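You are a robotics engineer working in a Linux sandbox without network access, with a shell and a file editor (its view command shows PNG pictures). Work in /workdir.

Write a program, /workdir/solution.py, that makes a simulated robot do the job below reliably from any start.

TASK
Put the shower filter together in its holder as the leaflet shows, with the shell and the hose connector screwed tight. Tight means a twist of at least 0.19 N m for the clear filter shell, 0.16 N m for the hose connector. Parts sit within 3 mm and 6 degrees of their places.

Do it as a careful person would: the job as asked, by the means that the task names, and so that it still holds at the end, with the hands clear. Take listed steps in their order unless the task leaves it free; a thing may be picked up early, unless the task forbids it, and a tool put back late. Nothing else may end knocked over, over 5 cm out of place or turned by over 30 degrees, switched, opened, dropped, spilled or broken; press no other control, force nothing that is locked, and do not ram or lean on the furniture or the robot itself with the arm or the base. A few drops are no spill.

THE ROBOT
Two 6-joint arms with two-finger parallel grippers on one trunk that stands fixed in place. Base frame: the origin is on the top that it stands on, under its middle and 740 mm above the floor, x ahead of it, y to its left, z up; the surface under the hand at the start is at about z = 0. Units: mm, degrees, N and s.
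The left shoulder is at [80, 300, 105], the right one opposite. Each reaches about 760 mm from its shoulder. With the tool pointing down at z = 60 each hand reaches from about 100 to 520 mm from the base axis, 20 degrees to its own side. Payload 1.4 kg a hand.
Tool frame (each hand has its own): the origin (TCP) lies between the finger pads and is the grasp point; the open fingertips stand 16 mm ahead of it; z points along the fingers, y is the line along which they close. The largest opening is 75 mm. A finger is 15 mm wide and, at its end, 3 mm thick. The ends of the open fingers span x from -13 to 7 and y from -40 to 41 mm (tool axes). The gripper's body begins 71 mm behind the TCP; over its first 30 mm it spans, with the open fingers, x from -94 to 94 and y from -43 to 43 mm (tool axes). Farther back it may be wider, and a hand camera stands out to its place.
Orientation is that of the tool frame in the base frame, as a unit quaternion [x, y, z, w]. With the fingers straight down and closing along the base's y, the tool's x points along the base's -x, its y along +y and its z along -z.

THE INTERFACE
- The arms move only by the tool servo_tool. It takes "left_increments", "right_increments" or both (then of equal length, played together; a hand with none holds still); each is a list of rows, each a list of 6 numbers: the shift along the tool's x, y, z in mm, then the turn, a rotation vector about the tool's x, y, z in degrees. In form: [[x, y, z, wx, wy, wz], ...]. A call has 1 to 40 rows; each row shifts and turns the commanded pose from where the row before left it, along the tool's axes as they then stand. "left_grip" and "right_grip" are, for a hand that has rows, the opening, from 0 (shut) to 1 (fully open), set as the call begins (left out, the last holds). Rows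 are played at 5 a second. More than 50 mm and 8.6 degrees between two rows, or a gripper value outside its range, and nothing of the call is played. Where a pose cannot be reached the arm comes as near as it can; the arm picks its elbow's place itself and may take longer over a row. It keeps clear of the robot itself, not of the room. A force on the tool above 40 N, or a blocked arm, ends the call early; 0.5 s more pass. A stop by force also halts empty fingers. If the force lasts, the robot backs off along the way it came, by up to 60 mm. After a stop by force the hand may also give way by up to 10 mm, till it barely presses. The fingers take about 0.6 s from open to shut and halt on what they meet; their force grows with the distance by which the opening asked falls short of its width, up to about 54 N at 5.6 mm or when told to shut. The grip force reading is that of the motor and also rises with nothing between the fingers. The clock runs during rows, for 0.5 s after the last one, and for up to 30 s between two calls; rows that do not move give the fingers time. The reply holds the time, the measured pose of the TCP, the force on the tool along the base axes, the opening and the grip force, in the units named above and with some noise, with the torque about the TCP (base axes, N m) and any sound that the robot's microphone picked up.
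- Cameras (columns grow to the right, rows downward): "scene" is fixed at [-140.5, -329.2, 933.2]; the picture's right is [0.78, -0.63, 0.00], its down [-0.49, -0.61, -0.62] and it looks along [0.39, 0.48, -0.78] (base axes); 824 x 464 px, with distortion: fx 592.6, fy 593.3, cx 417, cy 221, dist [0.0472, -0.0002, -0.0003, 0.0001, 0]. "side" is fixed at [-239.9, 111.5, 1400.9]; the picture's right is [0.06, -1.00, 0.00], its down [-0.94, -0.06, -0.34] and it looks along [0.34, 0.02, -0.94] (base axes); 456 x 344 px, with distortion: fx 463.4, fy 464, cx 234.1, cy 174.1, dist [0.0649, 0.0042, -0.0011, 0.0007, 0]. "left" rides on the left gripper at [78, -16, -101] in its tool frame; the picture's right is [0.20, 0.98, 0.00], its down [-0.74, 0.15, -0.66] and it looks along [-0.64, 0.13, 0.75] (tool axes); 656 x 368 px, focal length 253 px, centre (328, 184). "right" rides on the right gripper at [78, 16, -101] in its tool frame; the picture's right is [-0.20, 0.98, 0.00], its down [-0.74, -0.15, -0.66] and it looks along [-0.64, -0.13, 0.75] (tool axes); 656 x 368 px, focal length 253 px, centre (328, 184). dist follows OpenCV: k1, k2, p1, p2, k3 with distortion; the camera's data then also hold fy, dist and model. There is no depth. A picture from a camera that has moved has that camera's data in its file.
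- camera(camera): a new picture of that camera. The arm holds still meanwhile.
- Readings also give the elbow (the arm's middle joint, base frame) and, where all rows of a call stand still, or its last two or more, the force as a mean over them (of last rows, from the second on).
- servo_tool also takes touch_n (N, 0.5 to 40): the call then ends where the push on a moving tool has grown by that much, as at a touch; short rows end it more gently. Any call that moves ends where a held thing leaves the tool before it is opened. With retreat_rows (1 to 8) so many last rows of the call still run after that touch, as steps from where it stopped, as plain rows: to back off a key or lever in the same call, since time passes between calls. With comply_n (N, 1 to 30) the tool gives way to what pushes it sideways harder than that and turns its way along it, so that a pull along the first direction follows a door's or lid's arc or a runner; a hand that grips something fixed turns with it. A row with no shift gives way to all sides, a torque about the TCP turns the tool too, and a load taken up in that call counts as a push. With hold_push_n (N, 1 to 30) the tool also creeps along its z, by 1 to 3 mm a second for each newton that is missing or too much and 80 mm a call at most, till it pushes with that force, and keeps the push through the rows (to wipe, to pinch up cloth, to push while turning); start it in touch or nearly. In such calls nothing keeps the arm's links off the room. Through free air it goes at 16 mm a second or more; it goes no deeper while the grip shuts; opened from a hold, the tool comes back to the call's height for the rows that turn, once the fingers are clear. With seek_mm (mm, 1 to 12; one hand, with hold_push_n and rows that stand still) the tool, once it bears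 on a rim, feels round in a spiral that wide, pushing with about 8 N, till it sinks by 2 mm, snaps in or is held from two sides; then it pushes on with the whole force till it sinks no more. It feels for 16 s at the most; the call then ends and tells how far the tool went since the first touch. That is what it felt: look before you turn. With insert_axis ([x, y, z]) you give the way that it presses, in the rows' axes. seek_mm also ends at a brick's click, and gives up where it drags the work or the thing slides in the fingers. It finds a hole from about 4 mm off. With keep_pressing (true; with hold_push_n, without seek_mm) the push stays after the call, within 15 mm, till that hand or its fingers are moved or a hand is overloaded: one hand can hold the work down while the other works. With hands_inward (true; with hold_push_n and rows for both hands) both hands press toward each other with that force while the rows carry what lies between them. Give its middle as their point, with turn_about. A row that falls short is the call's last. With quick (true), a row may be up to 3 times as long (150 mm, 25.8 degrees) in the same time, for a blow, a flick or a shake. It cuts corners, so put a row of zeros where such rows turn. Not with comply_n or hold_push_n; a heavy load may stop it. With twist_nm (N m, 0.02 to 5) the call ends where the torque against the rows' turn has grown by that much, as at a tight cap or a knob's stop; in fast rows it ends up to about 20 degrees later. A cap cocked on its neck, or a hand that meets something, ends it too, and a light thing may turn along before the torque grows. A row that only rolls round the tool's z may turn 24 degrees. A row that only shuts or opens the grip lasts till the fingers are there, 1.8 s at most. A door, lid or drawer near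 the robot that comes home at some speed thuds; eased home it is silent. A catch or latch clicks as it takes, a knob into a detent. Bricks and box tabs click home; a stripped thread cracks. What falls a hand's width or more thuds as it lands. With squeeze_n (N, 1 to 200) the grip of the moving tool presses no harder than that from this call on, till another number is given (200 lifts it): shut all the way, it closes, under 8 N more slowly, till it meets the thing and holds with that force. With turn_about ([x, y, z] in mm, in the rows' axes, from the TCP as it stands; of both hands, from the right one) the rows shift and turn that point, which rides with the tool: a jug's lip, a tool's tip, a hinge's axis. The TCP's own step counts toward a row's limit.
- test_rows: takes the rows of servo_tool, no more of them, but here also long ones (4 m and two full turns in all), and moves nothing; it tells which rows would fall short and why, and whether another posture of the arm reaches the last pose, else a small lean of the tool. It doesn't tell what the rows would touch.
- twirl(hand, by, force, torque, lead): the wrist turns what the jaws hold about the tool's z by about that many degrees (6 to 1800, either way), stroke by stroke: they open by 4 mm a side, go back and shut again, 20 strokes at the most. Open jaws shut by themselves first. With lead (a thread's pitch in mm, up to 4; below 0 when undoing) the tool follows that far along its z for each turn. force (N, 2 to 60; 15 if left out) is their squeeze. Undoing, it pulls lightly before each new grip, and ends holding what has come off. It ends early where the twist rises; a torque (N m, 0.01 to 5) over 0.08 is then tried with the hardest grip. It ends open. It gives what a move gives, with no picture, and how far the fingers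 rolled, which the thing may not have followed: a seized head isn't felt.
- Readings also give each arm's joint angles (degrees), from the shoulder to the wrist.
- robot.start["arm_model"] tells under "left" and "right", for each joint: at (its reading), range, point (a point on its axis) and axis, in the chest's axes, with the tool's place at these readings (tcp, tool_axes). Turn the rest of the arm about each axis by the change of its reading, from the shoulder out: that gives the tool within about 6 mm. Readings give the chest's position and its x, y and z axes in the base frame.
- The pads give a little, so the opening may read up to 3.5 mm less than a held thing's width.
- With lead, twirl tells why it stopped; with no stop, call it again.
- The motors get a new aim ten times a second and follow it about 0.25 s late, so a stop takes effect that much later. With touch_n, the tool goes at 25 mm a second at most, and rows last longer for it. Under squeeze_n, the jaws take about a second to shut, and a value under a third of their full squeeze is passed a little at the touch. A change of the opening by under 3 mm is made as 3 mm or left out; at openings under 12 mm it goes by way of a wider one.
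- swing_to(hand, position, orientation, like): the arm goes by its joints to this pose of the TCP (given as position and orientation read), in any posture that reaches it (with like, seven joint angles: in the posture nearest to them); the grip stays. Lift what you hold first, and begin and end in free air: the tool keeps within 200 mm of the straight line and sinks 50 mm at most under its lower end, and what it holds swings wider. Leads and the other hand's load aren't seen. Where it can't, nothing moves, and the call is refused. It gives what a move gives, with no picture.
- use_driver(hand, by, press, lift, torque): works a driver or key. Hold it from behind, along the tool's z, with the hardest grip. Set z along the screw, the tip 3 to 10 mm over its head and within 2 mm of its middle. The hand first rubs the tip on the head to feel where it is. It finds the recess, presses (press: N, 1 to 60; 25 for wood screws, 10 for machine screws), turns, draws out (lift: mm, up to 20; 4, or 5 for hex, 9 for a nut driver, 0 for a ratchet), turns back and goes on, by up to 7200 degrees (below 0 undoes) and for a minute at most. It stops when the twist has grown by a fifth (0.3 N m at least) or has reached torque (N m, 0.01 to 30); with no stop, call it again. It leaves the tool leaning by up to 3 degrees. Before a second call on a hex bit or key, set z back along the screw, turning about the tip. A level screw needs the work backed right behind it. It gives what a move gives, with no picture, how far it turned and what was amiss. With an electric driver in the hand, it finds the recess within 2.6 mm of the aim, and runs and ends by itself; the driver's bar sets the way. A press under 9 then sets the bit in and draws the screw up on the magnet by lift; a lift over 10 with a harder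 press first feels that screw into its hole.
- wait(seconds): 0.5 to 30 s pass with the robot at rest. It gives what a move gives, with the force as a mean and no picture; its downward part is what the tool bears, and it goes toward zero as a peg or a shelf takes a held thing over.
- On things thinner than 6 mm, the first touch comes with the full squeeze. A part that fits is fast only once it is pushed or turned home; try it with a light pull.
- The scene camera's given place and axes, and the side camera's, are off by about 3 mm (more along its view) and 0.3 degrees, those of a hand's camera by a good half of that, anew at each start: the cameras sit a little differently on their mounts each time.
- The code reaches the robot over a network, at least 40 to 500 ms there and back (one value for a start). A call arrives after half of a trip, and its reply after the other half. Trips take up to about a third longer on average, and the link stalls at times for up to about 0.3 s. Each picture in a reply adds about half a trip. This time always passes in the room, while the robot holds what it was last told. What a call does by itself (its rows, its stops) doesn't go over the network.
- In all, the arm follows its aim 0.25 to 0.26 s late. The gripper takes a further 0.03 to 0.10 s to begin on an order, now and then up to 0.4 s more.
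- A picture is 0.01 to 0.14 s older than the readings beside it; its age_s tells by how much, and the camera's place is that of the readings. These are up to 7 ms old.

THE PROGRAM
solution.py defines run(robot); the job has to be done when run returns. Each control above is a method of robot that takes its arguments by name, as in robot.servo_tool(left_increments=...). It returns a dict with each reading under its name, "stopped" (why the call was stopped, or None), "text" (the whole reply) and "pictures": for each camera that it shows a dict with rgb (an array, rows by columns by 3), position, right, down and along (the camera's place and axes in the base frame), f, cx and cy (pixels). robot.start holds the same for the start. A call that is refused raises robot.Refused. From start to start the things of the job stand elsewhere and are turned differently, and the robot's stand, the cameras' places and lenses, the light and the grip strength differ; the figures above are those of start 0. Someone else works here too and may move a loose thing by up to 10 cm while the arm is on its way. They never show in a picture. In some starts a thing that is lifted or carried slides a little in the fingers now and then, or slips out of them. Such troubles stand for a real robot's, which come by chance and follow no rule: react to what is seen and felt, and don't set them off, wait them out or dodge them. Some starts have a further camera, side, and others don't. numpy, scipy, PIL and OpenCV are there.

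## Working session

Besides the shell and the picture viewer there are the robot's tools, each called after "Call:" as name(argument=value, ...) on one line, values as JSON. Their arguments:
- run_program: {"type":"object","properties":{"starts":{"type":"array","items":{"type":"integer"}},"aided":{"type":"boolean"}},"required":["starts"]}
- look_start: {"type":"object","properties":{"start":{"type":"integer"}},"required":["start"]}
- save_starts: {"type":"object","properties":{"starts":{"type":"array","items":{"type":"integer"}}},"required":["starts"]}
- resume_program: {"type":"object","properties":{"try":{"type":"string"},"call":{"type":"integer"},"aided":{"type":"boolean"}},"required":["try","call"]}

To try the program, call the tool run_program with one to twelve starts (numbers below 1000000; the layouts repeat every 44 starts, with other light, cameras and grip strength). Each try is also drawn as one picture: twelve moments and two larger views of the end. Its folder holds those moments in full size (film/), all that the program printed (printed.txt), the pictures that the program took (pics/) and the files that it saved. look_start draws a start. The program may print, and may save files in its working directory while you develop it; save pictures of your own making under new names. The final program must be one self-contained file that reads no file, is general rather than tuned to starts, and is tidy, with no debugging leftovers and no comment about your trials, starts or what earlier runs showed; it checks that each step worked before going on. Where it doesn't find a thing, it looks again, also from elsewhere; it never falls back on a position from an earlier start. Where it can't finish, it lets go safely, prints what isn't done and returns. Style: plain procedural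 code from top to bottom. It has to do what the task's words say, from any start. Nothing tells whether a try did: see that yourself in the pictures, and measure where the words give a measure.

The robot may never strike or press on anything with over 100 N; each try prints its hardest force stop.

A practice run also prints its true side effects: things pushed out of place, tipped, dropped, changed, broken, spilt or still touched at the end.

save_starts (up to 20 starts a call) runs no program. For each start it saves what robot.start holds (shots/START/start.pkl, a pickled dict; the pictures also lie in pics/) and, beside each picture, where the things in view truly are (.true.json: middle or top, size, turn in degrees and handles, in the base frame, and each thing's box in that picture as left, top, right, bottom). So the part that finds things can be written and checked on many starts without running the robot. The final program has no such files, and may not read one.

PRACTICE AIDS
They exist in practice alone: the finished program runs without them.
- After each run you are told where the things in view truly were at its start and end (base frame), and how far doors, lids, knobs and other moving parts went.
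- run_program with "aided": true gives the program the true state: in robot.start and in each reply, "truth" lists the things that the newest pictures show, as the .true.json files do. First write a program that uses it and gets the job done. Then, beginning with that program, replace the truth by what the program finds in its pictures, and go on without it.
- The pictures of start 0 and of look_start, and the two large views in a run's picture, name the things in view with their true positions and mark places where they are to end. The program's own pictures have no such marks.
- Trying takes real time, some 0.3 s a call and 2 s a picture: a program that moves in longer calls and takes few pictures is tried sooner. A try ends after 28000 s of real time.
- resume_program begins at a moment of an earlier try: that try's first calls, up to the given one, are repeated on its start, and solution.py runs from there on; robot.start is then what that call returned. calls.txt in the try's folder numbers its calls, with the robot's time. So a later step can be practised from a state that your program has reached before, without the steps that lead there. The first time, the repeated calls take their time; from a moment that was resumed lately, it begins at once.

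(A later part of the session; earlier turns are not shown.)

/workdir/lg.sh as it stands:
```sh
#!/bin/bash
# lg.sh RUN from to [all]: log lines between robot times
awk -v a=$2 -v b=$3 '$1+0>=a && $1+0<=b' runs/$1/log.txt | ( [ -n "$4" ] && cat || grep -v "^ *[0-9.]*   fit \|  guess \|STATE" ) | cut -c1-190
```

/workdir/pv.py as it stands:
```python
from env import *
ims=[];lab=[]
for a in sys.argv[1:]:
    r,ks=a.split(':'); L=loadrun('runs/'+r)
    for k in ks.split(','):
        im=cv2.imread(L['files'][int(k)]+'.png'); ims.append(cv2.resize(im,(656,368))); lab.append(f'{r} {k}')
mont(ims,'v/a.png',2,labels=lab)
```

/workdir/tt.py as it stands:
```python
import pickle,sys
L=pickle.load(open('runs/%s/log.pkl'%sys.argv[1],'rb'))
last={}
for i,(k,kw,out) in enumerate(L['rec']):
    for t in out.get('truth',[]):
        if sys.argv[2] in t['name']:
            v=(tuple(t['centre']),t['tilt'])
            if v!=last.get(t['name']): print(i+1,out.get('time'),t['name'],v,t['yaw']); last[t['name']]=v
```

Call:
run_program(starts=[13,1,5,9,10,11], aided=true)

```text
start 13: the program ran to its end; ended at 1335 s after 514 calls; force stops 0; side effects: none; picture: runs/022_start13/film.png
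truly, at the start (base frame, mm): filter strainer middle [315.0, -73.0, 14.0], turned -175.0 degrees; carbon core middle [337.0, 218.0, 38.0], turned -169.0 degrees; pleated sleeve middle [306.0, 126.0, 38.0], turned 47.0 degrees; clear filter shell middle [159.0, 37.0, 29.0], turned -140.0 degrees; hose connector middle [212.0, -160.0, 18.0], turned 175.0 degrees; leaflet middle [613.0, 93.0, 133.0], turned -80.0 degrees
truly, at the end (base frame, mm): filter strainer middle [303.0, 40.0, 64.0], turned -160.0 degrees; carbon core middle [303.0, 40.0, 93.0], turned -178.0 degrees; pleated sleeve middle [304.0, 40.0, 93.0], turned 93.0 degrees; clear filter shell middle [302.0, 40.0, 101.0], turned 35.0 degrees; hose connector middle [302.0, 40.0, 158.0], turned -126.0 degrees
The filter is together and screwed tight.

start 1: the program ran to its end; ended at 1717 s after 661 calls; force stops 0; side effects: none; picture: runs/022_start1/film.png
truly, at the start (base frame, mm): filter strainer middle [224.0, -382.0, 14.0], turned 20.0 degrees; carbon core middle [209.0, 67.0, 38.0], turned -58.0 degrees; pleated sleeve middle [361.0, -359.0, 38.0], turned 137.0 degrees; clear filter shell middle [152.0, -99.0, 29.0], turned -158.0 degrees; hose connector middle [418.0, -282.0, 18.0], turned -124.0 degrees; leaflet middle [605.0, -121.0, 133.0], turned -100.0 degrees
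truly, at the end (base frame, mm): carbon core middle [303.0, -160.0, 93.0], turned -97.0 degrees; pleated sleeve middle [303.0, -161.0, 93.0], turned 169.0 degrees; clear filter shell middle [302.0, -160.0, 101.0], turned -113.0 degrees; hose connector middle [302.0, -160.0, 158.0], turned -63.0 degrees
solution.py:549: RuntimeWarning: invalid value encountered in cast
  uv = pixels(view, points).round().astype(int)
Trouble: stopped in row 7 (left hand): the held thing left the tool; the commanded pose is now the measured one
Trouble: the shell has slipped out of the fingers
Trouble: stopped in row 17 (left hand): the arm was blocked; the commanded pose is now the measured one
The filter is together and screwed tight.

start 5: the program ran to its end; ended at 1224 s after 470 calls; force stops 0; side effects: none; picture: runs/022_start5/film.png
truly, at the start (base frame, mm): filter strainer middle [135.0, 18.0, 14.0], turned -49.0 degrees; carbon core middle [132.0, 467.0, 38.0], turned -12.0 degrees; pleated sleeve middle [409.0, -30.0, 38.0], turned 152.0 degrees; clear filter shell middle [329.0, 365.0, 29.0], turned 149.0 degrees; hose connector middle [302.0, 135.0, 18.0], turned 121.0 degrees; leaflet middle [599.0, 138.0, 133.0], turned -79.0 degrees
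truly, at the end (base frame, mm): filter strainer middle [303.0, 240.0, 64.0], turned 21.0 degrees; carbon core middle [303.0, 240.0, 93.0], turned -109.0 degrees; pleated sleeve middle [304.0, 240.0, 93.0], turned -178.0 degrees; clear filter shell middle [302.0, 240.0, 101.0], turned -54.0 degrees; hose connector middle [302.0, 240.0, 158.0], turned 140.0 degrees
Trouble: stopped in row 9 (right hand): the held thing left the tool; the commanded pose is now the measured one
Trouble: the shell has slipped out of the fingers
Trouble: the shell has slipped out of the fingers
The filter is together and screwed tight.

start 9: the program ran to its end; ended at 977 s after 415 calls; force stops 0; side effects: none; picture: runs/022_start9/film.png
truly, at the start (base frame, mm): filter strainer middle [155.0, 211.0, 14.0], turned -99.0 degrees; carbon core middle [250.0, -80.0, 38.0], turned 106.0 degrees; pleated sleeve middle [346.0, 26.0, 38.0], turned -12.0 degrees; clear filter shell middle [367.0, 141.0, 29.0], turned 60.0 degrees; hose connector middle [410.0, -29.0, 18.0], turned 64.0 degrees; leaflet middle [560.0, 89.0, 133.0], turned -93.0 degrees
truly, at the end (base frame, mm): filter strainer middle [252.0, 41.0, 64.0], turned -152.0 degrees; carbon core middle [252.0, 41.0, 93.0], turned 110.0 degrees; pleated sleeve middle [253.0, 40.0, 93.0], turned -11.0 degrees; clear filter shell middle [252.0, 40.0, 101.0], turned 38.0 degrees; hose connector middle [252.0, 40.0, 158.0], turned 47.0 degrees
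The filter is together and screwed tight.

start 10: the program ran to its end; ended at 1023 s after 420 calls; force stops 0; side effects: none; picture: runs/022_start10/film.png
truly, at the start (base frame, mm): filter strainer middle [347.0, 33.0, 14.0], turned -145.0 degrees; carbon core middle [187.0, 48.0, 38.0], turned -60.0 degrees; pleated sleeve middle [301.0, -203.0, 38.0], turned -24.0 degrees; clear filter shell middle [387.0, 202.0, 29.0], turned -72.0 degrees; hose connector middle [292.0, -102.0, 18.0], turned -30.0 degrees; leaflet middle [585.0, 191.0, 133.0], turned -91.0 degrees
truly, at the end (base frame, mm): filter strainer middle [303.0, 139.0, 64.0], turned -135.0 degrees; carbon core middle [303.0, 139.0, 93.0], turned -30.0 degrees; pleated sleeve middle [303.0, 139.0, 93.0], turned 15.0 degrees; clear filter shell middle [302.0, 140.0, 101.0], turned 135.0 degrees; hose connector middle [302.0, 140.0, 158.0], turned 70.0 degrees
The filter is together and screwed tight.

start 11: the program ran to its end; ended at 1093 s after 461 calls; force stops 0; side effects: none; picture: runs/022_start11/film.png
truly, at the start (base frame, mm): filter strainer middle [152.0, -116.0, 14.0], turned -66.0 degrees; carbon core middle [227.0, 224.0, 38.0], turned 62.0 degrees; pleated sleeve middle [372.0, -150.0, 38.0], turned 130.0 degrees; clear filter shell middle [319.0, 267.0, 29.0], turned 91.0 degrees; hose connector middle [37.0, -153.0, 18.0], turned -111.0 degrees; leaflet middle [563.0, -92.0, 133.0], turned -95.0 degrees
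truly, at the end (base frame, mm): filter strainer middle [252.0, -10.0, 64.0], turned -70.0 degrees; carbon core middle [252.0, -9.0, 93.0], turned 41.0 degrees; pleated sleeve middle [252.0, -9.0, 93.0], turned 163.0 degrees; clear filter shell middle [252.0, -10.0, 101.0], turned 175.0 degrees; hose connector middle [252.0, -10.0, 158.0], turned -92.0 degrees
The filter is together and screwed tight.
```

```bash
cd /workdir && grep -n "Trouble\|plan \|>> \|REPLY" runs/022_start1/log.txt | cut -c1-200 | head -120
```

```text
8:   8.8   >> learn_arm ['right'] call 4
13:  34.6   >> learn_arm ['left'] call 12
19:  69.4   >> inspect ['core', 'left'] call 23
42:  76.3   >> inspect ['shell', 'right'] call 25
68:  91.7   >> inspect ['connector', 'right'] call 28
91:  97.7   >> inspect ['sleeve', 'right'] call 30
114: 101.7   >> inspect ['strainer', 'right'] call 32
160: 110.8   >> inspect ['strainer', 'right'] call 36
183: 115.5  plan strainer right 0 True 35 upright
184: 115.5   >> take ['strainer'] call 38
194: 133.8   >> seat ['right'] call 49
216: 171.4   >> let_go ['right'] call 66
217: 177.0   >> review_stack [] call 70
222: 177.0   >> inspect ['core', 'right'] call 70
242: 181.3  plan core right 15 True 1 upright
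243: 181.3   >> take ['core'] call 72
253: 201.0   >> seat ['right'] call 84
274: 239.7   >> let_go ['right'] call 102
275: 247.4   >> review_stack [] call 106
280: 247.4   >> inspect ['sleeve', 'right'] call 106
297: 251.2  plan sleeve right 20 True 3 upright
298: 251.2   >> take ['sleeve'] call 108
308: 266.2   >> seat ['right'] call 117
347: 316.4   >> let_go ['right'] call 142
348: 325.2   >> review_stack [] call 146
353: 325.2   >> inspect ['shell', 'left'] call 146
370: 339.6  plan shell left -50 False 122 lying
371: 339.6   >> take ['shell'] call 149
380: 364.5   >> put_down ['left'] call 161
384: 386.3   >> let_go ['left'] call 166
386: 390.4   >> inspect ['shell', 'right'] call 168
403: 405.1   >> find ['shell'] call 171
405: 413.0   >> inspect ['shell', 'left'] call 174
413: 419.5  plan shell left 15 False 35 upright
414: 419.5   >> take ['shell'] call 176
436: 436.1   >> put_down ['left'] call 186
440: 447.2   >> let_go ['left'] call 190
442: 451.3   >> inspect ['shell', 'left'] call 192
459: 453.6   >> find ['shell'] call 194
461: 460.5   >> inspect ['shell', 'left'] call 197
479: 475.0   >> inspect ['shell', 'left'] call 201
496: 479.5  plan shell right 55 False 40 upright
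497: 479.5   >> take ['shell'] call 203
506: 510.4   >> put_down ['right'] call 215
510: 519.0   >> let_go ['right'] call 219
512: 523.1   >> inspect ['shell', 'right'] call 221
529: 529.3   >> find ['shell'] call 223
531: 537.4   >> inspect ['shell', 'left'] call 226
539: 543.7  plan shell right 60 False 53 upright
540: 543.7   >> take ['shell'] call 228
549: 576.0   >> put_down ['right'] call 242
553: 584.7   >> let_go ['right'] call 246
555: 588.7   >> inspect ['shell', 'right'] call 248
572: 595.2   >> find ['shell'] call 250
574: 603.2   >> inspect ['shell', 'left'] call 253
591: 609.6  plan shell left 15 False 67 upright
592: 609.6   >> take ['shell'] call 255
601: 634.7   >> put_down ['left'] call 269
605: 645.5   >> let_go ['left'] call 273
607: 649.4   >> inspect ['shell', 'left'] call 275
615: 652.0  plan shell right 60 False 66 upright
616: 652.0   >> take ['shell'] call 277
629: 689.1   >> put_down ['right'] call 292
633: 702.0   >> let_go ['right'] call 296
635: 706.0   >> inspect ['shell', 'right'] call 298
652: 712.5   >> find ['shell'] call 300
654: 720.5   >> inspect ['shell', 'left'] call 303
673: 745.6   >> inspect ['shell', 'left'] call 310
692: 766.7   >> inspect ['shell', 'left'] call 317
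709: 773.2  plan shell left 40 True 75 upright
710: 773.2   >> take ['shell'] call 319
720: 796.7   >> seat ['left'] call 331
721: 796.7   REPLY 332 stopped in row 7 (left hand): the held thing left the tool; the commanded pose is now the measured one ["left joints allow a turn about the tool's z of: [150.0, -100.0]", 'stopp
722: 799.5 Trouble: stopped in row 7 (left hand): the held thing left the tool; the commanded pose is now the measured one
723: 799.5   >> recover [] call 332
724: 799.5   >> put_down ['left'] call 332
725: 803.6 Trouble: the shell has slipped out of the fingers
727: 803.6   >> find ['shell'] call 334
729: 813.7   >> inspect ['shell', 'left'] call 338
746: 822.5  plan shell left 45 False 45 lying
747: 822.5   >> take ['shell'] call 340
756: 859.6   >> put_down ['left'] call 354
760: 878.5   >> let_go ['left'] call 359
762: 882.6   >> inspect ['shell', 'right'] call 361
779: 896.0   >> find ['shell'] call 364
781: 904.1   >> inspect ['shell', 'left'] call 367
798: 910.8  plan shell right 60 False 56 upright
799: 910.8   >> take ['shell'] call 369
808: 954.2   >> put_down ['right'] call 389
812: 964.3   >> let_go ['right'] call 393
814: 968.4   >> inspect ['shell', 'right'] call 395
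831: 974.8   >> find ['shell'] call 397
833: 982.9   >> inspect ['shell', 'left'] call 400
850: 989.3  plan shell right 60 False 58 upright
851: 989.3   >> take ['shell'] call 402
864:1021.2   >> put_down ['right'] call 416
868:1029.2   >> let_go ['right'] call 420
870:1033.0   >> inspect ['shell', 'right'] call 422
887:1039.5   >> find ['shell'] call 424
889:1047.7   >> inspect ['shell', 'left'] call 427
906:1054.0  plan shell left 15 False 67 upright
907:1054.0   >> take ['shell'] call 429
916:1070.4   >> put_down ['left'] call 439
920:1081.2   >> let_go ['left'] call 443
922:1085.3   >> inspect ['shell', 'left'] call 445
930:1087.9   >> find ['shell'] call 447
932:1095.6   >> inspect ['shell', 'right'] call 450
950:1110.4   >> inspect ['shell', 'left'] call 454
951:1120.0   REPLY 456 stopped in row 17 (left hand): the arm was blocked; the commanded pose is now the measured one ["left joints allow a turn about the tool's z of: [180.0, -60.0]", 'the left forea
952:1124.2 Trouble: stopped in row 17 (left hand): the arm was blocked; the commanded pose is now the measured one
953:1124.2   >> recover [] call 456
954:1133.6   >> review_stack [] call 459
959:1133.6   >> inspect ['shell', 'left'] call 459
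976:1144.4   >> find ['shell'] call 462
978:1150.2   >> inspect ['shell', 'right'] call 465
995:1157.3  plan shell right 20 True 3 upright
996:1157.3   >> take ['shell'] call 467
1006:1176.2   >> seat ['right'] call 479
1047:1232.3   >> let_go ['right'] call 503
1049:1236.2   >> screw ['shell'] call 505
```

View /workdir/runs/022_start1/film.png

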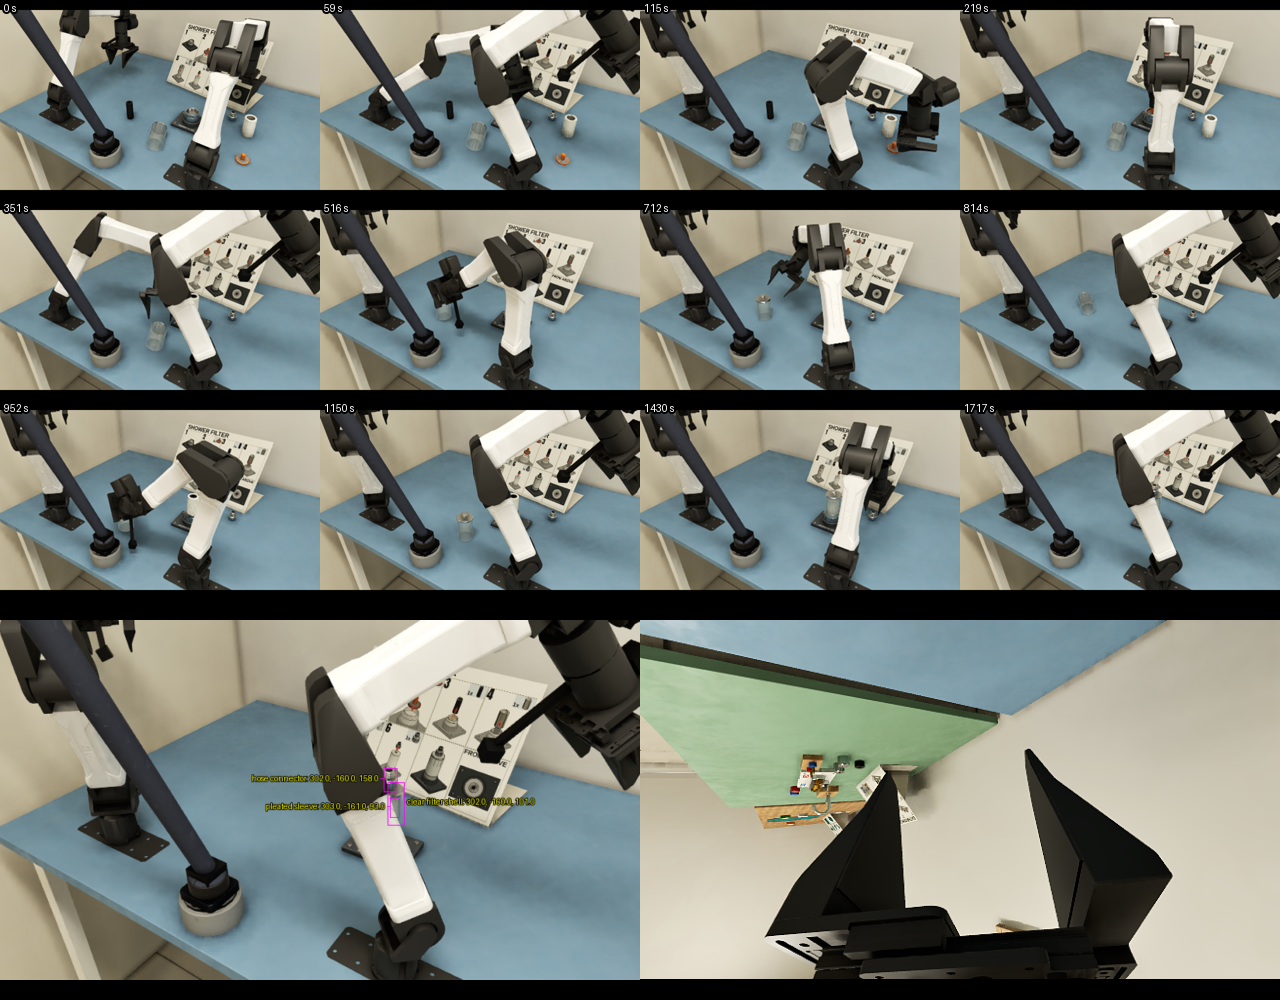

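```bash
cd /workdir && ./lg.sh 022_start1 325 720 all | grep -v "fit_on_table\|fit_leaning" | cut -c1-220; python3 tt.py 022_start1 shell
```

```text
 325.2   >> review_stack [] call 146
 325.2   fit 199 pic 146 right sight_holder holder sup 0.41 216 [-3.1  1.1 -1.3  0.2  0.5  0.1] at [ 302.9 -152.    -1.3]
 325.2   fit 200 pic 146 right see_seated sleeve sup 0.33 89 [-1.3  0.4 -1.6 -0.  -0.  -0. ] at [ 305.4 -152.2   53.4]
 325.2    review sleeve 0.33 0.76 -1.5758145712591016
 325.2   STATE 146 ('shell',)
 325.2   >> inspect ['shell', 'left'] call 146
 339.6    see_part connector -0.0 0.0
 339.6   detect shell pic 149 ['left'] 0.75 (array([155., -99.,  30.]), array([0.9, 0.5, 0. ])) [([152.0, -99.0, 29.0], 90)]
 339.6    guess [1.5  1.2  0.32] [154. -99.  30.] [ 0.9  0.4 -0. ]
 339.6    guess [0.44 0.39 0.09] [147. -70.  56.] [-0.3  0.3  0.9]
 339.6    guess [1.45 1.16 0.28] [154. -99.  30.] [ 0.9  0.4 -0. ]
 339.6    guess [1.28 1.18 0.32] [ 143. -103.   31.] [-0.9 -0.4  0. ]
 339.6  plan shell left -50 False 122 lying
 339.6   >> take ['shell'] call 149
 351.4    see_part shell -0.04 0.23
 357.8    see_part shell -0.35 0.35
 364.5   fit 215 pic 161 left see_load shell sup 0.33 104 [-0.7 -1.3 -0.   0.1  0.  -0. ] at [ 106.4 -117.4   46.5]
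 364.5   fit 216 pic 161 left see_load shell sup 0.32 100 [-8.3  0.5 -5.7  0.1  3.2 -0. ] at [ 101.7 -121.3   38.9]
 364.5   >> put_down ['left'] call 161
 381.4   fit 217 pic 164 left see_load shell sup 0.37 97 [-3.6  0.1  0.1 -0.1  2.5  0. ] at [295.5  99.7  16.8]
 381.4   fit 218 pic 164 left see_load shell sup 0.37 112 [-1.8  0.6 -4.3 -0.4 -0.2  0. ] at [295.9 101.6  12.4]
 386.3    dip [294.4 100.   -2.4] -7.0 [-1.42, 1.29, 3.59]
 386.3   >> let_go ['left'] call 166
 390.4   STATE 168 ('shell',)
 390.4   >> inspect ['shell', 'right'] call 168
 405.1    see_part connector 0.0 0.0
 405.1   detect shell pic 171 ['right'] 0.31 (array([309., 563.,  30.]), array([-1. ,  0.1,  0. ])) [([301.0, 92.0, 51.0], 0)]
 405.1    guess [0.75 0.55 0.26] [297. 101.  51.] [-0. -0.  1.]
 405.1    guess [0.22 0.22 0.06] [288. 584.  51.] [-0.  0.  1.]
 405.1    guess [0.51 0.51 0.14] [310. 564.  29.] [1.  0.1 0. ]
 405.1    guess [0.63 0.62 0.21] [300. 563.  29.] [-1.  0.  0.]
 405.1   >> find ['shell'] call 171
 413.0   detect shell pic 174 ['scene', 'side'] 1.21 (array([311.,  98.,  50.]), array([0., 0., 1.])) [([301.0, 92.0, 51.0], 0)]
 413.0   >> inspect ['shell', 'left'] call 174
 419.5    see_part connector -0.0 0.0
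 419.5   detect shell pic 176 ['left'] 0.13 (array([296., 101.,  50.]), array([0., 0., 1.])) [([301.0, 92.0, 51.0], 0)]
 419.5    guess [0.94 0.59 0.31] [298. 101.  49.] [ 0. -0.  1.]
 419.5  plan shell left 15 False 35 upright
 419.5   >> take ['shell'] call 176
 422.6    see_part shell 0.17 0.22
 422.6   detect shell pic 178 ['left'] 0.21 (array([298.,  99.,  50.]), array([0., 0., 1.])) [([301.0, 92.0, 51.0], 0)]
 422.6    guess [0.87 0.52 0.22] [299. 101.  49.] [ 0. -0.  1.]
 422.6    guess [0.88 0.53 0.23] [298. 101.  50.] [-0. -0.  1.]
 422.6    guess [0.37 0.34 0.07] [323.  86.  29.] [-1.   0.2 -0. ]
 422.6    guess [0.56 0.34 0.08] [338.  86.  29.] [ 0.9 -0.3  0. ]
 428.1    see_part shell 0.36 0.26
 436.1   fit 245 pic 186 left see_load shell sup 0.30 113 [-1.4 -0.9 -0.1  0.2  0.2 -0. ] at [294.4 103.   16.6]
 436.1   fit 246 pic 186 left see_load shell sup 0.30 113 [-1.7 -1.  -0.1  0.2  0.3 -0. ] at [294.2 103.   16.6]
 436.1   >> put_down ['left'] call 186
 442.2   fit 247 pic 188 left see_load shell sup 0.33 113 [ 0.2  0.1  0.1  0.1 -0.1 -0. ] at [147.8  50.9  18.7]
 442.2   fit 248 pic 188 left see_load shell sup 0.33 113 [ 0.2  0.1  0.1  0.1 -0.1 -0. ] at [147.9  50.9  18.7]
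 447.2    dip [146.8  52.2   1.2] -6.999999999999986 [-1.06, 2.55, 6.99]
 447.2   >> let_go ['left'] call 190
 451.3   STATE 192 ('shell',)
 451.3   >> inspect ['shell', 'left'] call 192
 453.6    see_part connector 0.18 0.36
 453.6   detect shell pic 194 ['left'] 0.34 (array([  -9., -247.,   30.]), array([0.3, 1. , 0. ])) [([151.0, 50.0, 51.0], 0)]
 453.6    guess [0.72 0.46 0.28] [150.  51.  50.] [-0. -0.  1.]
 453.6    guess [0.28 0.28 0.05] [   1. -248.   52.] [ 0. -0.  1.]
 453.6    guess [0.42 0.37 0.05] [   3. -250.   30.] [0.2 1.  0. ]
 453.6    guess [0.4  0.4  0.05] [  -7. -258.   28.] [-0.3 -0.9 -0. ]
 453.6   >> find ['shell'] call 194
 460.5   detect shell pic 197 ['scene', 'side'] 1.49 (array([159.,  54.,  50.]), array([0., 0., 1.])) [([151.0, 50.0, 51.0], 0)]
 460.5   >> inspect ['shell', 'left'] call 197
 467.3    see_part connector 0.28 0.43
 467.3   detect shell pic 199 ['left'] 0.30 (array([  -6., -249.,   30.]), array([0.3, 1. , 0. ])) [([151.0, 50.0, 51.0], 0)]
 467.3    guess [0.82 0.55 0.3 ] [149.  51.  51.] [ 0. -0.  1.]
 467.3    guess [0.24 0.24 0.04] [   0. -252.   53.] [-0. -0.  1.]
 467.3    guess [0.45 0.4  0.17] [  11. -271.   47.] [0.1 1.  0.2]
 467.3    guess [0.69 0.65 0.33] [  10. -276.   46.] [-0.2 -0.9 -0.3]
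 475.0   detect shell pic 201 ['left'] 0.58 (array([152.,  56.,  50.]), array([0., 0., 1.])) [([151.0, 50.0, 51.0], 0)]
 475.0   >> inspect ['shell', 'left'] call 201
 479.5    see_part connector 0.0 0.0
 479.5   detect shell pic 203 ['left'] 0.35 (array([128.,  14.,  30.]), array([ 1. , -0.3,  0. ])) [([151.0, 50.0, 51.0], 0)]
 479.5    guess [0.89 0.57 0.29] [149.  52.  52.] [ 0. -0.  1.]
 479.5    guess [0.93 0.62 0.31] [149.  50.  50.] [-0. -0.  1.]
 479.5    guess [0.54 0.5  0.09] [124.  13.  30.] [-1. -0.  0.]
 479.5    guess [0.59 0.47 0.07] [125.  11.  29.] [ 1.  0. -0.]
 479.5  plan shell right 55 False 40 upright
 479.5   >> take ['shell'] call 203
 497.2    see_part shell 0.4 0.18
 504.3    see_part shell 0.29 0.22
 510.4   fit 283 pic 215 right see_load shell sup 0.31 93 [ 0.1 -0.8 -0.5  0.1 -0.2 -0. ] at [150.4  51.6  13.4]
 510.4   fit 284 pic 215 right see_load shell sup 0.31 93 [ 0.1 -0.8 -0.5  0.1 -0.2 -0. ] at [150.4  51.6  13.4]
 510.4   >> put_down ['right'] call 215
 514.1   fit 285 pic 217 right see_load shell sup 0.32 93 [-0.1 -0.   0.1 -0.   0.1  0. ] at [200.4  96.3  16.7]
 514.1   fit 286 pic 217 right see_load shell sup 0.32 93 [-0.  -0.   0.1  0.   0.1  0. ] at [200.4  96.3  16.7]
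 519.0    dip [195.7  98.5   0.7] -7.0 [-0.17, -2.21, 1.77]
 519.0   >> let_go ['right'] call 219
 523.1   STATE 221 ('shell',)
 523.1   >> inspect ['shell', 'right'] call 221
 529.3    see_part connector 0.0 0.0
 529.3   detect shell pic 223 ['right'] 0.33 (array([385., 561.,  30.]), array([ 1. , -0.1,  0. ])) [([198.0, 91.0, 51.0], 0)]
 529.3    guess [0.69 0.5  0.26] [195.  97.  51.] [-0. -0.  1.]
 529.3    guess [0.18 0.18 0.04] [421. 587.  51.] [ 0. -0.  1.]
 529.3    guess [0.53 0.52 0.15] [395. 562.  30.] [1. 0. 0.]
 529.3    guess [0.46 0.45 0.11] [370. 563.  30.] [-1.  0. -0.]
 529.3   >> find ['shell'] call 223
 537.4   detect shell pic 226 ['scene', 'side'] 1.48 (array([206.,  96.,  50.]), array([0., 0., 1.])) [([198.0, 91.0, 51.0], 0)]
 537.4   >> inspect ['shell', 'left'] call 226
 543.7    see_part connector 0.79 0.44
 543.7   detect shell pic 228 ['left'] 0.18 (array([ 127., -522.,   30.]), array([-0.3,  1. ,  0. ])) [([198.0, 91.0, 51.0], 0)]
 543.7    guess [0.92 0.64 0.34] [194.  95.  51.] [-0. -0.  1.]
 543.7  plan shell right 60 False 53 upright
 543.7   >> take ['shell'] call 228
 559.1    see_part shell 0.36 0.2
 563.8    see_part shell 0.24 0.23
 576.0   fit 305 pic 242 right see_load shell sup 0.33 84 [ 0.3 -0.3 -0.2  0.1 -0.7 -0. ] at [196.3  93.7  12.9]
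 576.0   fit 306 pic 242 right see_load shell sup 0.33 85 [ 0.2 -0.2 -0.2  0.2 -0.7 -0. ] at [196.2  93.7  12.8]
 576.0   >> put_down ['right'] call 242
 579.8   fit 307 pic 244 right see_load shell sup 0.34 86 [ 0.2  0.1  0.   0.  -0.1  0. ] at [199.4  96.4  13.6]
 579.8   fit 308 pic 244 right see_load shell sup 0.34 87 [ 0.1  0.1  0.   0.  -0.1  0. ] at [199.4  96.3  13.6]
 584.7    dip [198.4  99.5   0.9] -7.000000000000007 [-0.72, -2.25, 2.11]
 584.7   >> let_go ['right'] call 246
 588.7   STATE 248 ('shell',)
 588.7   >> inspect ['shell', 'right'] call 248
 595.2    see_part connector 0.0 0.0
 595.2   detect shell pic 250 ['right'] 0.33 (array([395., 562.,  30.]), array([1. , 0.1, 0. ])) [([201.0, 90.0, 51.0], 0)]
 595.2    guess [0.68 0.47 0.24] [199.  98.  49.] [-0.  0.  1.]
 595.2    guess [0.18 0.18 0.04] [428. 588.  51.] [ 0. -0.  1.]
 595.2    guess [0.53 0.53 0.15] [402. 562.  31.] [1.  0.1 0. ]
 595.2    guess [0.47 0.47 0.11] [381. 563.  30.] [-1.  0.  0.]
 595.2   >> find ['shell'] call 250
 603.2   detect shell pic 253 ['scene', 'side'] 1.44 (array([211.,  95.,  50.]), array([0., 0., 1.])) [([201.0, 90.0, 51.0], 0)]
 603.2   >> inspect ['shell', 'left'] call 253
 609.6    see_part connector 0.82 0.47
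 609.6   detect shell pic 255 ['left'] 0.23 (array([ 130., -524.,   30.]), array([-0.3,  1. ,  0. ])) [([201.0, 90.0, 51.0], 0)]
 609.6    guess [0.92 0.64 0.35] [197.  95.  51.] [-0. -0.  1.]
 609.6    guess [0.44 0.22 0.09] [ 141. -522.   47.] [0. 0. 1.]
 609.6    guess [0.38 0.26 0.1 ] [ 149. -531.   52.] [-0.2  1.   0.2]
 609.6    guess [0.27 0.22 0.06] [ 150. -534.   34.] [ 0.2 -1.   0. ]
 609.6  plan shell left 15 False 67 upright
 609.6   >> take ['shell'] call 255
 613.3    see_part shell -0.1 0.31
 618.0    see_part shell 0.2 0.3
 634.7   fit 333 pic 269 left see_load shell sup 0.33 115 [-0.7 -1.2 -0.2 -0.3  0.6 -0. ] at [194.7  98.2  17.5]
 634.7   fit 334 pic 269 left see_load shell sup 0.33 115 [-0.7 -1.2 -0.2 -0.1  0.7 -0. ] at [194.7  98.3  17.4]
 634.7   >> put_down ['left'] call 269
 640.5   fit 335 pic 271 left see_load shell sup 0.39 114 [-0.2 -0.2  0.  -0.   0.1 -0. ] at [150.3 -46.2  18.8]
 640.5   fit 336 pic 271 left see_load shell sup 0.39 114 [-0.3 -0.2  0.  -0.   0.1 -0. ] at [150.3 -46.2  18.8]
 645.5    dip [148.7 -47.    1.1] -7.0 [-0.79, 2.98, 4.15]
 645.5   >> let_go ['left'] call 273
 649.4   STATE 275 ('shell',)
 649.4   >> inspect ['shell', 'left'] call 275
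 652.0    see_part connector 0.0 0.0
 652.0   detect shell pic 277 ['left'] 0.11 (array([157., -85.,  30.]), array([-0.8, -0.6,  0. ])) [([150.0, -49.0, 51.0], 0)]
 652.0    guess [0.88 0.58 0.36] [151. -45.  52.] [0. 0. 1.]
 652.0  plan shell right 60 False 66 upright
 652.0   >> take ['shell'] call 277
 670.1    see_part shell 0.37 0.2
 678.7    see_part shell 0.25 0.21
 678.7   detect shell pic 286 ['right'] 0.00 None [([150.0, -49.0, 51.0], 0)]
 678.7    guess [0. 0. 0.] [-6189. -4635.  -540.] [0. 0. 1.]
 689.1   fit 347 pic 292 right see_load shell sup 0.30 86 [ 1.2 -0.1 -1.2  0.3 -1.4 -0. ] at [154.7 -43.1  18.7]
 689.1   fit 348 pic 292 right see_load shell sup 0.31 86 [ 1.5 -0.1 -1.1  0.3 -1.8 -0. ] at [155.  -43.   18.7]
 689.1   >> put_down ['right'] call 292
 697.3   fit 349 pic 294 right see_load shell sup 0.35 86 [ 1.2 -0.3 -0.3 -0.2 -0.1  0. ] at [199.2  95.7  16.8]
 697.3   fit 350 pic 294 right see_load shell sup 0.35 86 [ 1.2 -0.3 -0.3 -0.3 -0.2  0. ] at [199.3  95.8  16.8]
 702.0    dip [201.5 100.3   0.7] -7.0 [-1.24, -1.76, 2.14]
 702.0   >> let_go ['right'] call 296
 706.0   STATE 298 ('shell',)
 706.0   >> inspect ['shell', 'right'] call 298
 712.5    see_part connector 0.0 0.0
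 712.5   detect shell pic 300 ['right'] 0.33 (array([400., 562.,  30.]), array([1. , 0.1, 0. ])) [([203.0, 92.0, 51.0], 0)]
 712.5    guess [0.67 0.46 0.24] [201.  99.  50.] [-0.  0.  1.]
 712.5    guess [0.16 0.16 0.04] [425. 589.  50.] [-0. -0.  1.]
 712.5    guess [0.53 0.52 0.15] [407. 563.  30.] [1.  0.1 0. ]
 712.5    guess [0.48 0.48 0.11] [390. 562.  31.] [-1.  0.  0.]
 712.5   >> find ['shell'] call 300
1 4.5 clear filter shell ((152.0, -99.0, 29.0), 90) -158.0
159 362.6 clear filter shell ((152.0, -100.0, 29.0), 90) -68.0
160 364.5 clear filter shell ((151.0, -99.0, 44.0), 90) -65.0
162 374.1 clear filter shell ((279.0, 59.0, 200.0), 67) 21.0
163 381.4 clear filter shell ((300.0, 91.0, 69.0), 1) 57.0
165 383.7 clear filter shell ((303.0, 92.0, 60.0), 3) 58.0
166 386.3 clear filter shell ((301.0, 90.0, 51.0), 2) 58.0
167 388.0 clear filter shell ((301.0, 92.0, 51.0), 0) 58.0
185 436.1 clear filter shell ((298.0, 93.0, 67.0), 1) 58.0
186 None clear filter shell ((298.0, 93.0, 68.0), 1) 58.0
187 442.2 clear filter shell ((152.0, 49.0, 69.0), 1) 27.0
189 444.7 clear filter shell ((153.0, 48.0, 56.0), 1) 26.0
190 447.2 clear filter shell ((152.0, 49.0, 51.0), 2) 26.0
191 449.0 clear filter shell ((151.0, 50.0, 51.0), 0) 26.0
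213 508.5 clear filter shell ((152.0, 50.0, 51.0), 0) 26.0
214 510.4 clear filter shell ((151.0, 46.0, 64.0), 1) 26.0
215 None clear filter shell ((151.0, 46.0, 63.0), 1) 26.0
216 514.1 clear filter shell ((201.0, 91.0, 67.0), 2) 17.0
218 516.4 clear filter shell ((199.0, 92.0, 57.0), 2) 17.0
219 519.0 clear filter shell ((199.0, 93.0, 52.0), 2) 17.0
220 520.7 clear filter shell ((198.0, 91.0, 51.0), 0) 17.0
241 576.0 clear filter shell ((197.0, 87.0, 62.0), 2) 18.0
243 579.8 clear filter shell ((200.0, 90.0, 63.0), 3) 29.0
245 582.1 clear filter shell ((201.0, 92.0, 55.0), 3) 30.0
246 584.7 clear filter shell ((201.0, 93.0, 52.0), 3) 30.0
247 586.4 clear filter shell ((201.0, 90.0, 51.0), 0) 30.0
267 632.8 clear filter shell ((200.0, 90.0, 51.0), 0) 30.0
268 634.7 clear filter shell ((198.0, 93.0, 67.0), 1) 30.0
270 640.5 clear filter shell ((150.0, -49.0, 69.0), 1) 14.0
272 643.0 clear filter shell ((151.0, -51.0, 58.0), 1) 14.0
273 645.5 clear filter shell ((150.0, -50.0, 51.0), 2) 14.0
274 647.2 clear filter shell ((150.0, -49.0, 51.0), 0) 14.0
290 687.2 clear filter shell ((149.0, -48.0, 51.0), 0) 14.0
291 689.1 clear filter shell ((149.0, -48.0, 69.0), 1) 14.0
293 697.3 clear filter shell ((200.0, 89.0, 67.0), 2) 37.0
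295 699.5 clear filter shell ((202.0, 92.0, 59.0), 2) 38.0
296 702.0 clear filter shell ((203.0, 94.0, 52.0), 2) 38.0
297 703.7 clear filter shell ((203.0, 92.0, 51.0), 0) 38.0
329 794.7 clear filter shell ((202.0, 91.0, 51.0), 0) 37.0
330 796.7 clear filter shell ((201.0, 93.0, 69.0), 1) 37.0
332 799.5 clear filter shell ((254.0, 126.0, 30.0), 90) -44.0
333 803.6 clear filter shell ((254.0, 126.0, 29.0), 90) -42.0
352 857.7 clear filter shell ((255.0, 124.0, 29.0), 90) -42.0
353 859.6 clear filter shell ((255.0, 124.0, 43.0), 90) -42.0
355 869.4 clear filter shell ((238.0, 77.0, 186.0), 21) -39.0
356 873.5 clear filter shell ((153.0, 49.0, 68.0), 0) -73.0
358 876.0 clear filter shell ((151.0, 48.0, 57.0), 2) -74.0
359 878.5 clear filter shell ((151.0, 46.0, 51.0), 0) -74.0
384 948.3 clear filter shell ((153.0, 46.0, 51.0), 0) -76.0
387 952.4 clear filter shell ((154.0, 45.0, 51.0), 0) -75.0
388 954.2 clear filter shell ((154.0, 42.0, 66.0), 2) -75.0
390 959.5 clear filter shell ((198.0, 91.0, 66.0), 4) -59.0
392 961.8 clear filter shell ((203.0, 91.0, 57.0), 3) -59.0
393 964.3 clear filter shell ((203.0, 92.0, 52.0), 3) -59.0
394 966.1 clear filter shell ((203.0, 89.0, 51.0), 0) -59.0
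414 1019.5 clear filter shell ((205.0, 88.0, 51.0), 0) -59.0
415 1021.2 clear filter shell ((203.0, 83.0, 60.0), 2) -59.0
417 1024.3 clear filter shell ((200.0, 90.0, 63.0), 2) -50.0
419 1026.6 clear filter shell ((200.0, 92.0, 55.0), 2) -50.0
420 1029.2 clear filter shell ((201.0, 94.0, 52.0), 2) -50.0
421 1030.9 clear filter shell ((200.0, 92.0, 51.0), 0) -50.0
438 1070.4 clear filter shell ((197.0, 96.0, 67.0), 1) -50.0
439 None clear filter shell ((197.0, 95.0, 67.0), 1) -50.0
440 1076.2 clear filter shell ((149.0, -50.0, 69.0), 1) -65.0
442 1078.7 clear filter shell ((151.0, -52.0, 60.0), 1) -65.0
443 1081.2 clear filter shell ((151.0, -51.0, 51.0), 2) -65.0
444 1083.0 clear filter shell ((150.0, -50.0, 51.0), 0) -65.0
477 1174.4 clear filter shell ((149.0, -49.0, 51.0), 1) -64.0
478 1176.2 clear filter shell ((148.0, -53.0, 67.0), 1) -64.0
480 1182.3 clear filter shell ((302.0, -157.0, 214.0), 2) -94.0
482 1185.4 clear filter shell ((302.0, -161.0, 184.0), 1) -93.0
483 1187.6 clear filter shell ((304.0, -160.0, 185.0), 1) -93.0
484 1189.7 clear filter shell ((303.0, -159.0, 185.0), 1) -93.0
486 1192.9 clear filter shell ((306.0, -157.0, 172.0), 4) -93.0
487 1195.2 clear filter shell ((305.0, -160.0, 152.0), 1) -93.0
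488 1197.6 clear filter shell ((305.0, -160.0, 135.0), 1) -93.0
489 1199.9 clear filter shell ((304.0, -160.0, 115.0), 1) -93.0
491 1202.7 clear filter shell ((306.0, -159.0, 115.0), 1) -93.0
493 1205.9 clear filter shell ((307.0, -158.0, 112.0), 2) -93.0
494 1210.1 clear filter shell ((306.0, -166.0, 113.0), 1) -173.0
495 1212.6 clear filter shell ((305.0, -167.0, 123.0), 3) -173.0
496 1216.7 clear filter shell ((305.0, -160.0, 121.0), 1) -93.0
499 1222.2 clear filter shell ((305.0, -159.0, 122.0), 1) -93.0
501 1225.4 clear filter shell ((306.0, -158.0, 111.0), 5) -93.0
502 1229.8 clear filter shell ((302.0, -160.0, 109.0), 0) -171.0
512 1261.3 clear filter shell ((302.0, -160.0, 108.0), 0) 38.0
517 1284.0 clear filter shell ((302.0, -160.0, 107.0), 0) -111.0
521 1301.3 clear filter shell ((302.0, -160.0, 106.0), 0) 101.0
525 1318.2 clear filter shell ((302.0, -160.0, 104.0), 0) -49.0
530 1340.1 clear filter shell ((302.0, -160.0, 103.0), 0) 162.0
534 1358.7 clear filter shell ((302.0, -160.0, 102.0), 0) 13.0
538 1375.4 clear filter shell ((302.0, -160.0, 101.0), 0) -98.0
```

```bash
cd /workdir && grep -n "nan" runs/022_start1/log.txt | head -5 | cut -c1-250; grep "REPLY" runs/022_*/log.txt | cut -c1-420; ./lg.sh 022_start1 1085 1160; cat env.py; cat mk.py; cat pa.py
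```

```text
runs/022_start1/log.txt: 796.7   REPLY 332 stopped in row 7 (left hand): the held thing left the tool; the commanded pose is now the measured one ["left joints allow a turn about the tool's z of: [150.0, -100.0]", 'stopped in row 7 (left hand): the held thing left the tool; the commanded pose is now the measured one']
runs/022_start1/log.txt:1120.0   REPLY 456 stopped in row 17 (left hand): the arm was blocked; the commanded pose is now the measured one ["left joints allow a turn about the tool's z of: [180.0, -60.0]", 'the left forearm leant on something, up to 19 N', 'stops so far: 1', 'stopped in row 17 (left hand): the arm was blocked; the commanded pose is now the measured one']
runs/022_start1/log.txt:1367.6   REPLY 538 stopped in row 24 (right hand): the torque grew by the amount asked; the commanded pose is now the measured one ["right joints allow a turn about the tool's z of: [90.0, -160.0]", 'stops so far: 1', 'stopped in row 24 (right hand): the torque grew by the amount asked; the commanded pose is now the measured one']
runs/022_start1/log.txt:1661.4   REPLY 635 stopped in row 20 (right hand): the torque grew by the amount asked; the commanded pose is now the measured one ["right joints allow a turn about the tool's z of: [100.0, -140.0]", 'stops so far: 1', 'stopped in row 20 (right hand): the torque grew by the amount asked; the commanded pose is now the measured one']
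runs/022_start10/log.txt: 601.6   REPLY 247 stopped in row 21 (left hand): the torque grew by the amount asked; the commanded pose is now the measured one ["left joints allow a turn about the tool's z of: [100.0, -140.0]", 'stopped in row 21 (left hand): the torque grew by the amount asked; the commanded pose is now the measured one']
runs/022_start10/log.txt: 983.9   REPLY 398 stopped in row 3 (left hand): the torque grew by the amount asked; the commanded pose is now the measured one ["left joints allow a turn about the tool's z of: [200.0, -40.0]", 'stopped in row 3 (left hand): the torque grew by the amount asked; the commanded pose is now the measured one']
runs/022_start11/log.txt: 518.3   REPLY 229 stopped in row 33 (right hand): the torque grew by the amount asked; the commanded pose is now the measured one ["right joints allow a turn about the tool's z of: [40.0, -200.0]", 'stopped in row 33 (right hand): the torque grew by the amount asked; the commanded pose is now the measured one']
runs/022_start11/log.txt: 575.1   REPLY 260 stopped in row 33 (right hand): the torque grew by the amount asked; the commanded pose is now the measured one ["right joints allow a turn about the tool's z of: [40.0, -200.0]", 'stopped in row 33 (right hand): the torque grew by the amount asked; the commanded pose is now the measured one']
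runs/022_start11/log.txt: 669.4   REPLY 296 stopped in row 4 (right hand): the torque grew by the amount asked; the commanded pose is now the measured one ["right joints allow a turn about the tool's z of: [190.0, -50.0]", 'stopped in row 4 (right hand): the torque grew by the amount asked; the commanded pose is now the measured one']
runs/022_start11/log.txt:1047.2   REPLY 440 stopped in row 4 (right hand): the torque grew by the amount asked; the commanded pose is now the measured one ["right joints allow a turn about the tool's z of: [200.0, -40.0]", 'stopped in row 4 (right hand): the torque grew by the amount asked; the commanded pose is now the measured one']
runs/022_start13/log.txt: 716.7   REPLY 286 stopped in row 4 (left hand): the torque grew by the amount asked; the commanded pose is now the measured one ["left joints allow a turn about the tool's z of: [200.0, -40.0]", 'stopped in row 4 (left hand): the torque grew by the amount asked; the commanded pose is now the measured one']
runs/022_start13/log.txt: 791.6   REPLY 322 stopped in row 30 (left hand): the torque grew by the amount asked; the commanded pose is now the measured one ["left joints allow a turn about the tool's z of: [50.0, -190.0]", 'stopped in row 30 (left hand): the torque grew by the amount asked; the commanded pose is now the measured one']
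runs/022_start13/log.txt: 918.4   REPLY 367 stopped in row 7 (left hand): the torque grew by the amount asked; the commanded pose is now the measured one ["left joints allow a turn about the tool's z of: [170.0, -70.0]", 'stopped in row 7 (left hand): the torque grew by the amount asked; the commanded pose is now the measured one']
runs/022_start13/log.txt:1285.9   REPLY 491 stopped in row 3 (left hand): the torque grew by the amount asked; the commanded pose is now the measured one ["left joints allow a turn about the tool's z of: [200.0, -40.0]", 'stopped in row 3 (left hand): the torque grew by the amount asked; the commanded pose is now the measured one']
runs/022_start5/log.txt: 467.5   REPLY 185 stopped in row 9 (right hand): the held thing left the tool; the commanded pose is now the measured one ["right joints allow a turn about the tool's z of: [120.0, -120.0]", 'stopped in row 9 (right hand): the held thing left the tool; the commanded pose is now the measured one']
runs/022_start5/log.txt: 810.4   REPLY 312 stopped in row 25 (left hand): the torque grew by the amount asked; the commanded pose is now the measured one ["left joints allow a turn about the tool's z of: [80.0, -160.0]", 'stopped in row 25 (left hand): the torque grew by the amount asked; the commanded pose is now the measured one']
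runs/022_start5/log.txt:1147.1   REPLY 438 stopped in row 11 (left hand): the torque grew by the amount asked; the commanded pose is now the measured one ["left joints allow a turn about the tool's z of: [150.0, -90.0]", 'stopped in row 11 (left hand): the torque grew by the amount asked; the commanded pose is now the measured one']
runs/022_start9/log.txt: 521.2   REPLY 238 stopped in row 32 (left hand): the torque grew by the amount asked; the commanded pose is now the measured one ["left joints allow a turn about the tool's z of: [40.0, -200.0]", 'stopped in row 32 (left hand): the torque grew by the amount asked; the commanded pose is now the measured one']
runs/022_start9/log.txt: 625.6   REPLY 280 stopped in row 20 (left hand): the torque grew by the amount asked; the commanded pose is now the measured one ["left joints allow a turn about the tool's z of: [110.0, -130.0]", 'stopped in row 20 (left hand): the torque grew by the amount asked; the commanded pose is now the measured one']
runs/022_start9/log.txt: 941.1   REPLY 397 stopped in row 3 (left hand): the torque grew by the amount asked; the commanded pose is now the measured one ["left joints allow a turn about the tool's z of: [200.0, -40.0]", 'stopped in row 3 (left hand): the torque grew by the amount asked; the commanded pose is now the measured one']
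1085.3   >> inspect ['shell', 'left'] call 445
1087.9    see_part connector 0.0 0.0
1087.9   detect shell pic 447 ['left'] 0.11 (array([175., -77.,  30.]), array([1. , 0.3, 0. ])) [([150.0, -50.0, 51.0], 0)]
1087.9   >> find ['shell'] call 447
1095.6   detect shell pic 450 ['scene', 'side'] 1.27 (array([158., -49.,  50.]), array([0., 0., 1.])) [([150.0, -50.0, 51.0], 0)]
1095.6   >> inspect ['shell', 'right'] call 450
1102.7    see_part connector 0.0 0.0
1102.7   detect shell pic 452 ['right'] 0.24 (array([153., -45.,  50.]), array([0., 0., 1.])) [([150.0, -50.0, 51.0], 0)]
1110.4   detect shell pic 454 ['right'] 0.46 (array([529., 559.,  30.]), array([ 1., -0.,  0.])) [([150.0, -50.0, 51.0], 0)]
1110.4   >> inspect ['shell', 'left'] call 454
1120.0   REPLY 456 stopped in row 17 (left hand): the arm was blocked; the commanded pose is now the measured one ["left joints allow a turn about the tool's z of: [180.0, -60.0]", 'the left
1124.2 Trouble: stopped in row 17 (left hand): the arm was blocked; the commanded pose is now the measured one
1124.2   >> recover [] call 456
1133.6   >> review_stack [] call 459
1133.6    review sleeve 0.31 0.77 -0.7064963553149894
1133.6   >> inspect ['shell', 'left'] call 459
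1144.4    see_part connector 0.0 0.0
1144.4   detect shell pic 462 ['left'] 0.30 (array([612., 588.,  30.]), array([1., 0., 0.])) [([150.0, -50.0, 51.0], 0)]
1144.4   >> find ['shell'] call 462
1150.2   detect shell pic 465 ['scene', 'side'] 1.27 (array([158., -49.,  50.]), array([0., 0., 1.])) [([150.0, -50.0, 51.0], 0)]
1150.2   >> inspect ['shell', 'right'] call 465
1157.3    see_part connector 0.0 0.0
1157.3   detect shell pic 467 ['right'] 0.36 (array([154., -43.,  50.]), array([0., 0., 1.])) [([150.0, -50.0, 51.0], 0)]
1157.3  plan shell right 20 True 3 upright
1157.3   >> take ['shell'] call 467
from dev import *
import glob,sys
for f in sorted(glob.glob('/workdir/lib/[a-z]_*.py')): exec(compile(open(f).read(),f,'exec'))
_h=open('/workdir/devp/hook.py').read()
exec(_h[_h.index('def overlay'):_h.index('_locate = locate')]); exec(_h[_h.index('NAMES = '):])
def rundir(r): return glob.glob(f'/workdir/runs/{r}*')[0] if not os.path.isdir(str(r)) else r
def loadrun(r):
    d=rundir(r); L=pickle.load(open(d+'/log.pkl','rb')); L['dir']=d
    fs=sorted((f[:-4] for f in glob.glob(d+'/pics/*.png') if not os.path.basename(f).startswith('000')),key=lambda f:int(os.path.basename(f).split('_')[0]))
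    calls=[i+1 for i,r in enumerate(L['rec']) if r[0]=='camera']
    L['files']=dict(zip(calls[::-1],fs[::-1])); return L
def fitview(L,F):
    p=loadpic(L['files'][F['pic']])
    v=make_view(p,'x'); v.camera=F['camera']; v.pose=F['vpose']; v.free=np.unpackbits(F['free'])[:v.free.size].reshape(v.free.shape)
    return v
job.shift=np.eye(4)
def snapview(L,k):
    """restores the job as it was at picture k and returns the view"""
    vars(job).update(pickle.loads(L['snap'][k])); cam=L['rec'][k-1][1]['camera']
    return make_view(loadpic(L['files'][k]),cam)
from env import *
name=sys.argv[1]; rows=[]
for a in sys.argv[2:]:
    r,ks=a.split(':'); L=loadrun('runs/'+r)
    for k in map(int,ks.split(',')):
        v=snapview(L,k); g=evidence(v,name)
        cm=lambda a:cv2.applyColorMap((255*np.clip(a,0,1)).astype(np.uint8),cv2.COLORMAP_JET)
        im=v.rgb[...,::-1].copy(); im[v.robot>0,2]=200; im[v.beyond,1]=150
        rows.append(cv2.resize(np.hstack([im,cm(v.like[name]),cm(g[...,0]/2+.5)]),(1320,247)))
        print(k,[s.round() for s in spots(v,g,name)][:4])
cv2.imwrite('v/a.png',np.vstack(rows))
from env import *
# pa.py RUN pic call hand name : clearance of the commanded path of a call from a thing as known at pic
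L=loadrun('runs/'+sys.argv[1]); vars(job).update(pickle.loads(L['snap'][int(sys.argv[2])])); c=int(sys.argv[3]); h=sys.argv[4]; name=sys.argv[5]
k,kw,out=L['rec'][c-1]; prev=[r[2] for r in L['rec'][:c-1] if h+'_position' in r[2]][-1]
P=read_pose(prev,h); print(job.things[name][:3,3],job.things[name][:3,2])
for row in kw[h+'_increments']:
    P=P@nudge(np.array(row)); q=joints_for(h,P); q=q+joint_error(h,q,np.zeros(6))
    m,r=arm_balls(h,q,75.); d=distance_to(name,job.things[name],m)-r
    print(tool_pose(h,q)[:3,3].round(),'gap %.0f'%d.min(),d.argmin(),end=' | ')
print(out['text'][-300:])
```

```bash
cd /workdir && python3 pv.py 022_start1:171,176,194,223,277,286; for s in 13 5 9 10 11; do echo == $s; grep "Trouble\| plan \|>> find" runs/022_start$s/log.txt | cut -c1-140; done
```

```text
== 13
 122.5  plan strainer right 10 True 37 upright
 234.7  plan core right 30 True 39 upright
 371.8  plan sleeve left 20 True 7 upright
 465.3  plan shell left -60 False 65 lying
 528.0  plan shell left 20 True 3 upright
 975.6  plan connector left 15 True 14 upright
== 5
 128.1  plan strainer left 0 True 34 upright
 187.7  plan core left 15 True 2 upright
 265.6  plan sleeve left 20 True 6 upright
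 349.1  plan shell left 70 False 168 lying
 411.4   >> find ['shell'] call 161
 448.4  plan shell right 15 False 42 upright
 471.0 Trouble: stopped in row 9 (right hand): the held thing left the tool; the commanded pose is now the measured one
 476.1 Trouble: the shell has slipped out of the fingers
 476.1   >> find ['shell'] call 187
 494.5  plan shell left -60 False 84 lying
 557.9  plan shell left 25 True 6 upright
 857.3  plan connector left 15 True 28 upright
1213.4 Trouble: the shell has slipped out of the fingers
== 9
 118.7  plan strainer left 0 True 34 upright
 164.4  plan core left 15 True 1 upright
 240.5  plan sleeve left 15 True 3 upright
 305.1  plan shell left -60 False 62 lying
 353.1  plan shell left 20 True 4 upright
 658.7  plan connector left 15 True 48 upright
== 10
 129.7  plan strainer left 0 True 34 upright
 182.5  plan core left 15 True 1 upright
 248.0  plan sleeve left 30 True 32 upright
 341.8  plan shell left 60 False 76 lying
 387.1  plan shell left 20 True 4 upright
 644.5  plan connector left 20 True 15 upright
== 11
 105.4  plan strainer right 0 True 33 upright
 154.4  plan core right 25 True 12 upright
 234.9  plan sleeve right 20 True 3 upright
 303.3  plan shell right -40 False 53 lying
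 368.3  plan shell right 20 True 3 upright
 702.5  plan connector right 0 False 76 upright
 752.9  plan connector right 15 True 39 upright
```

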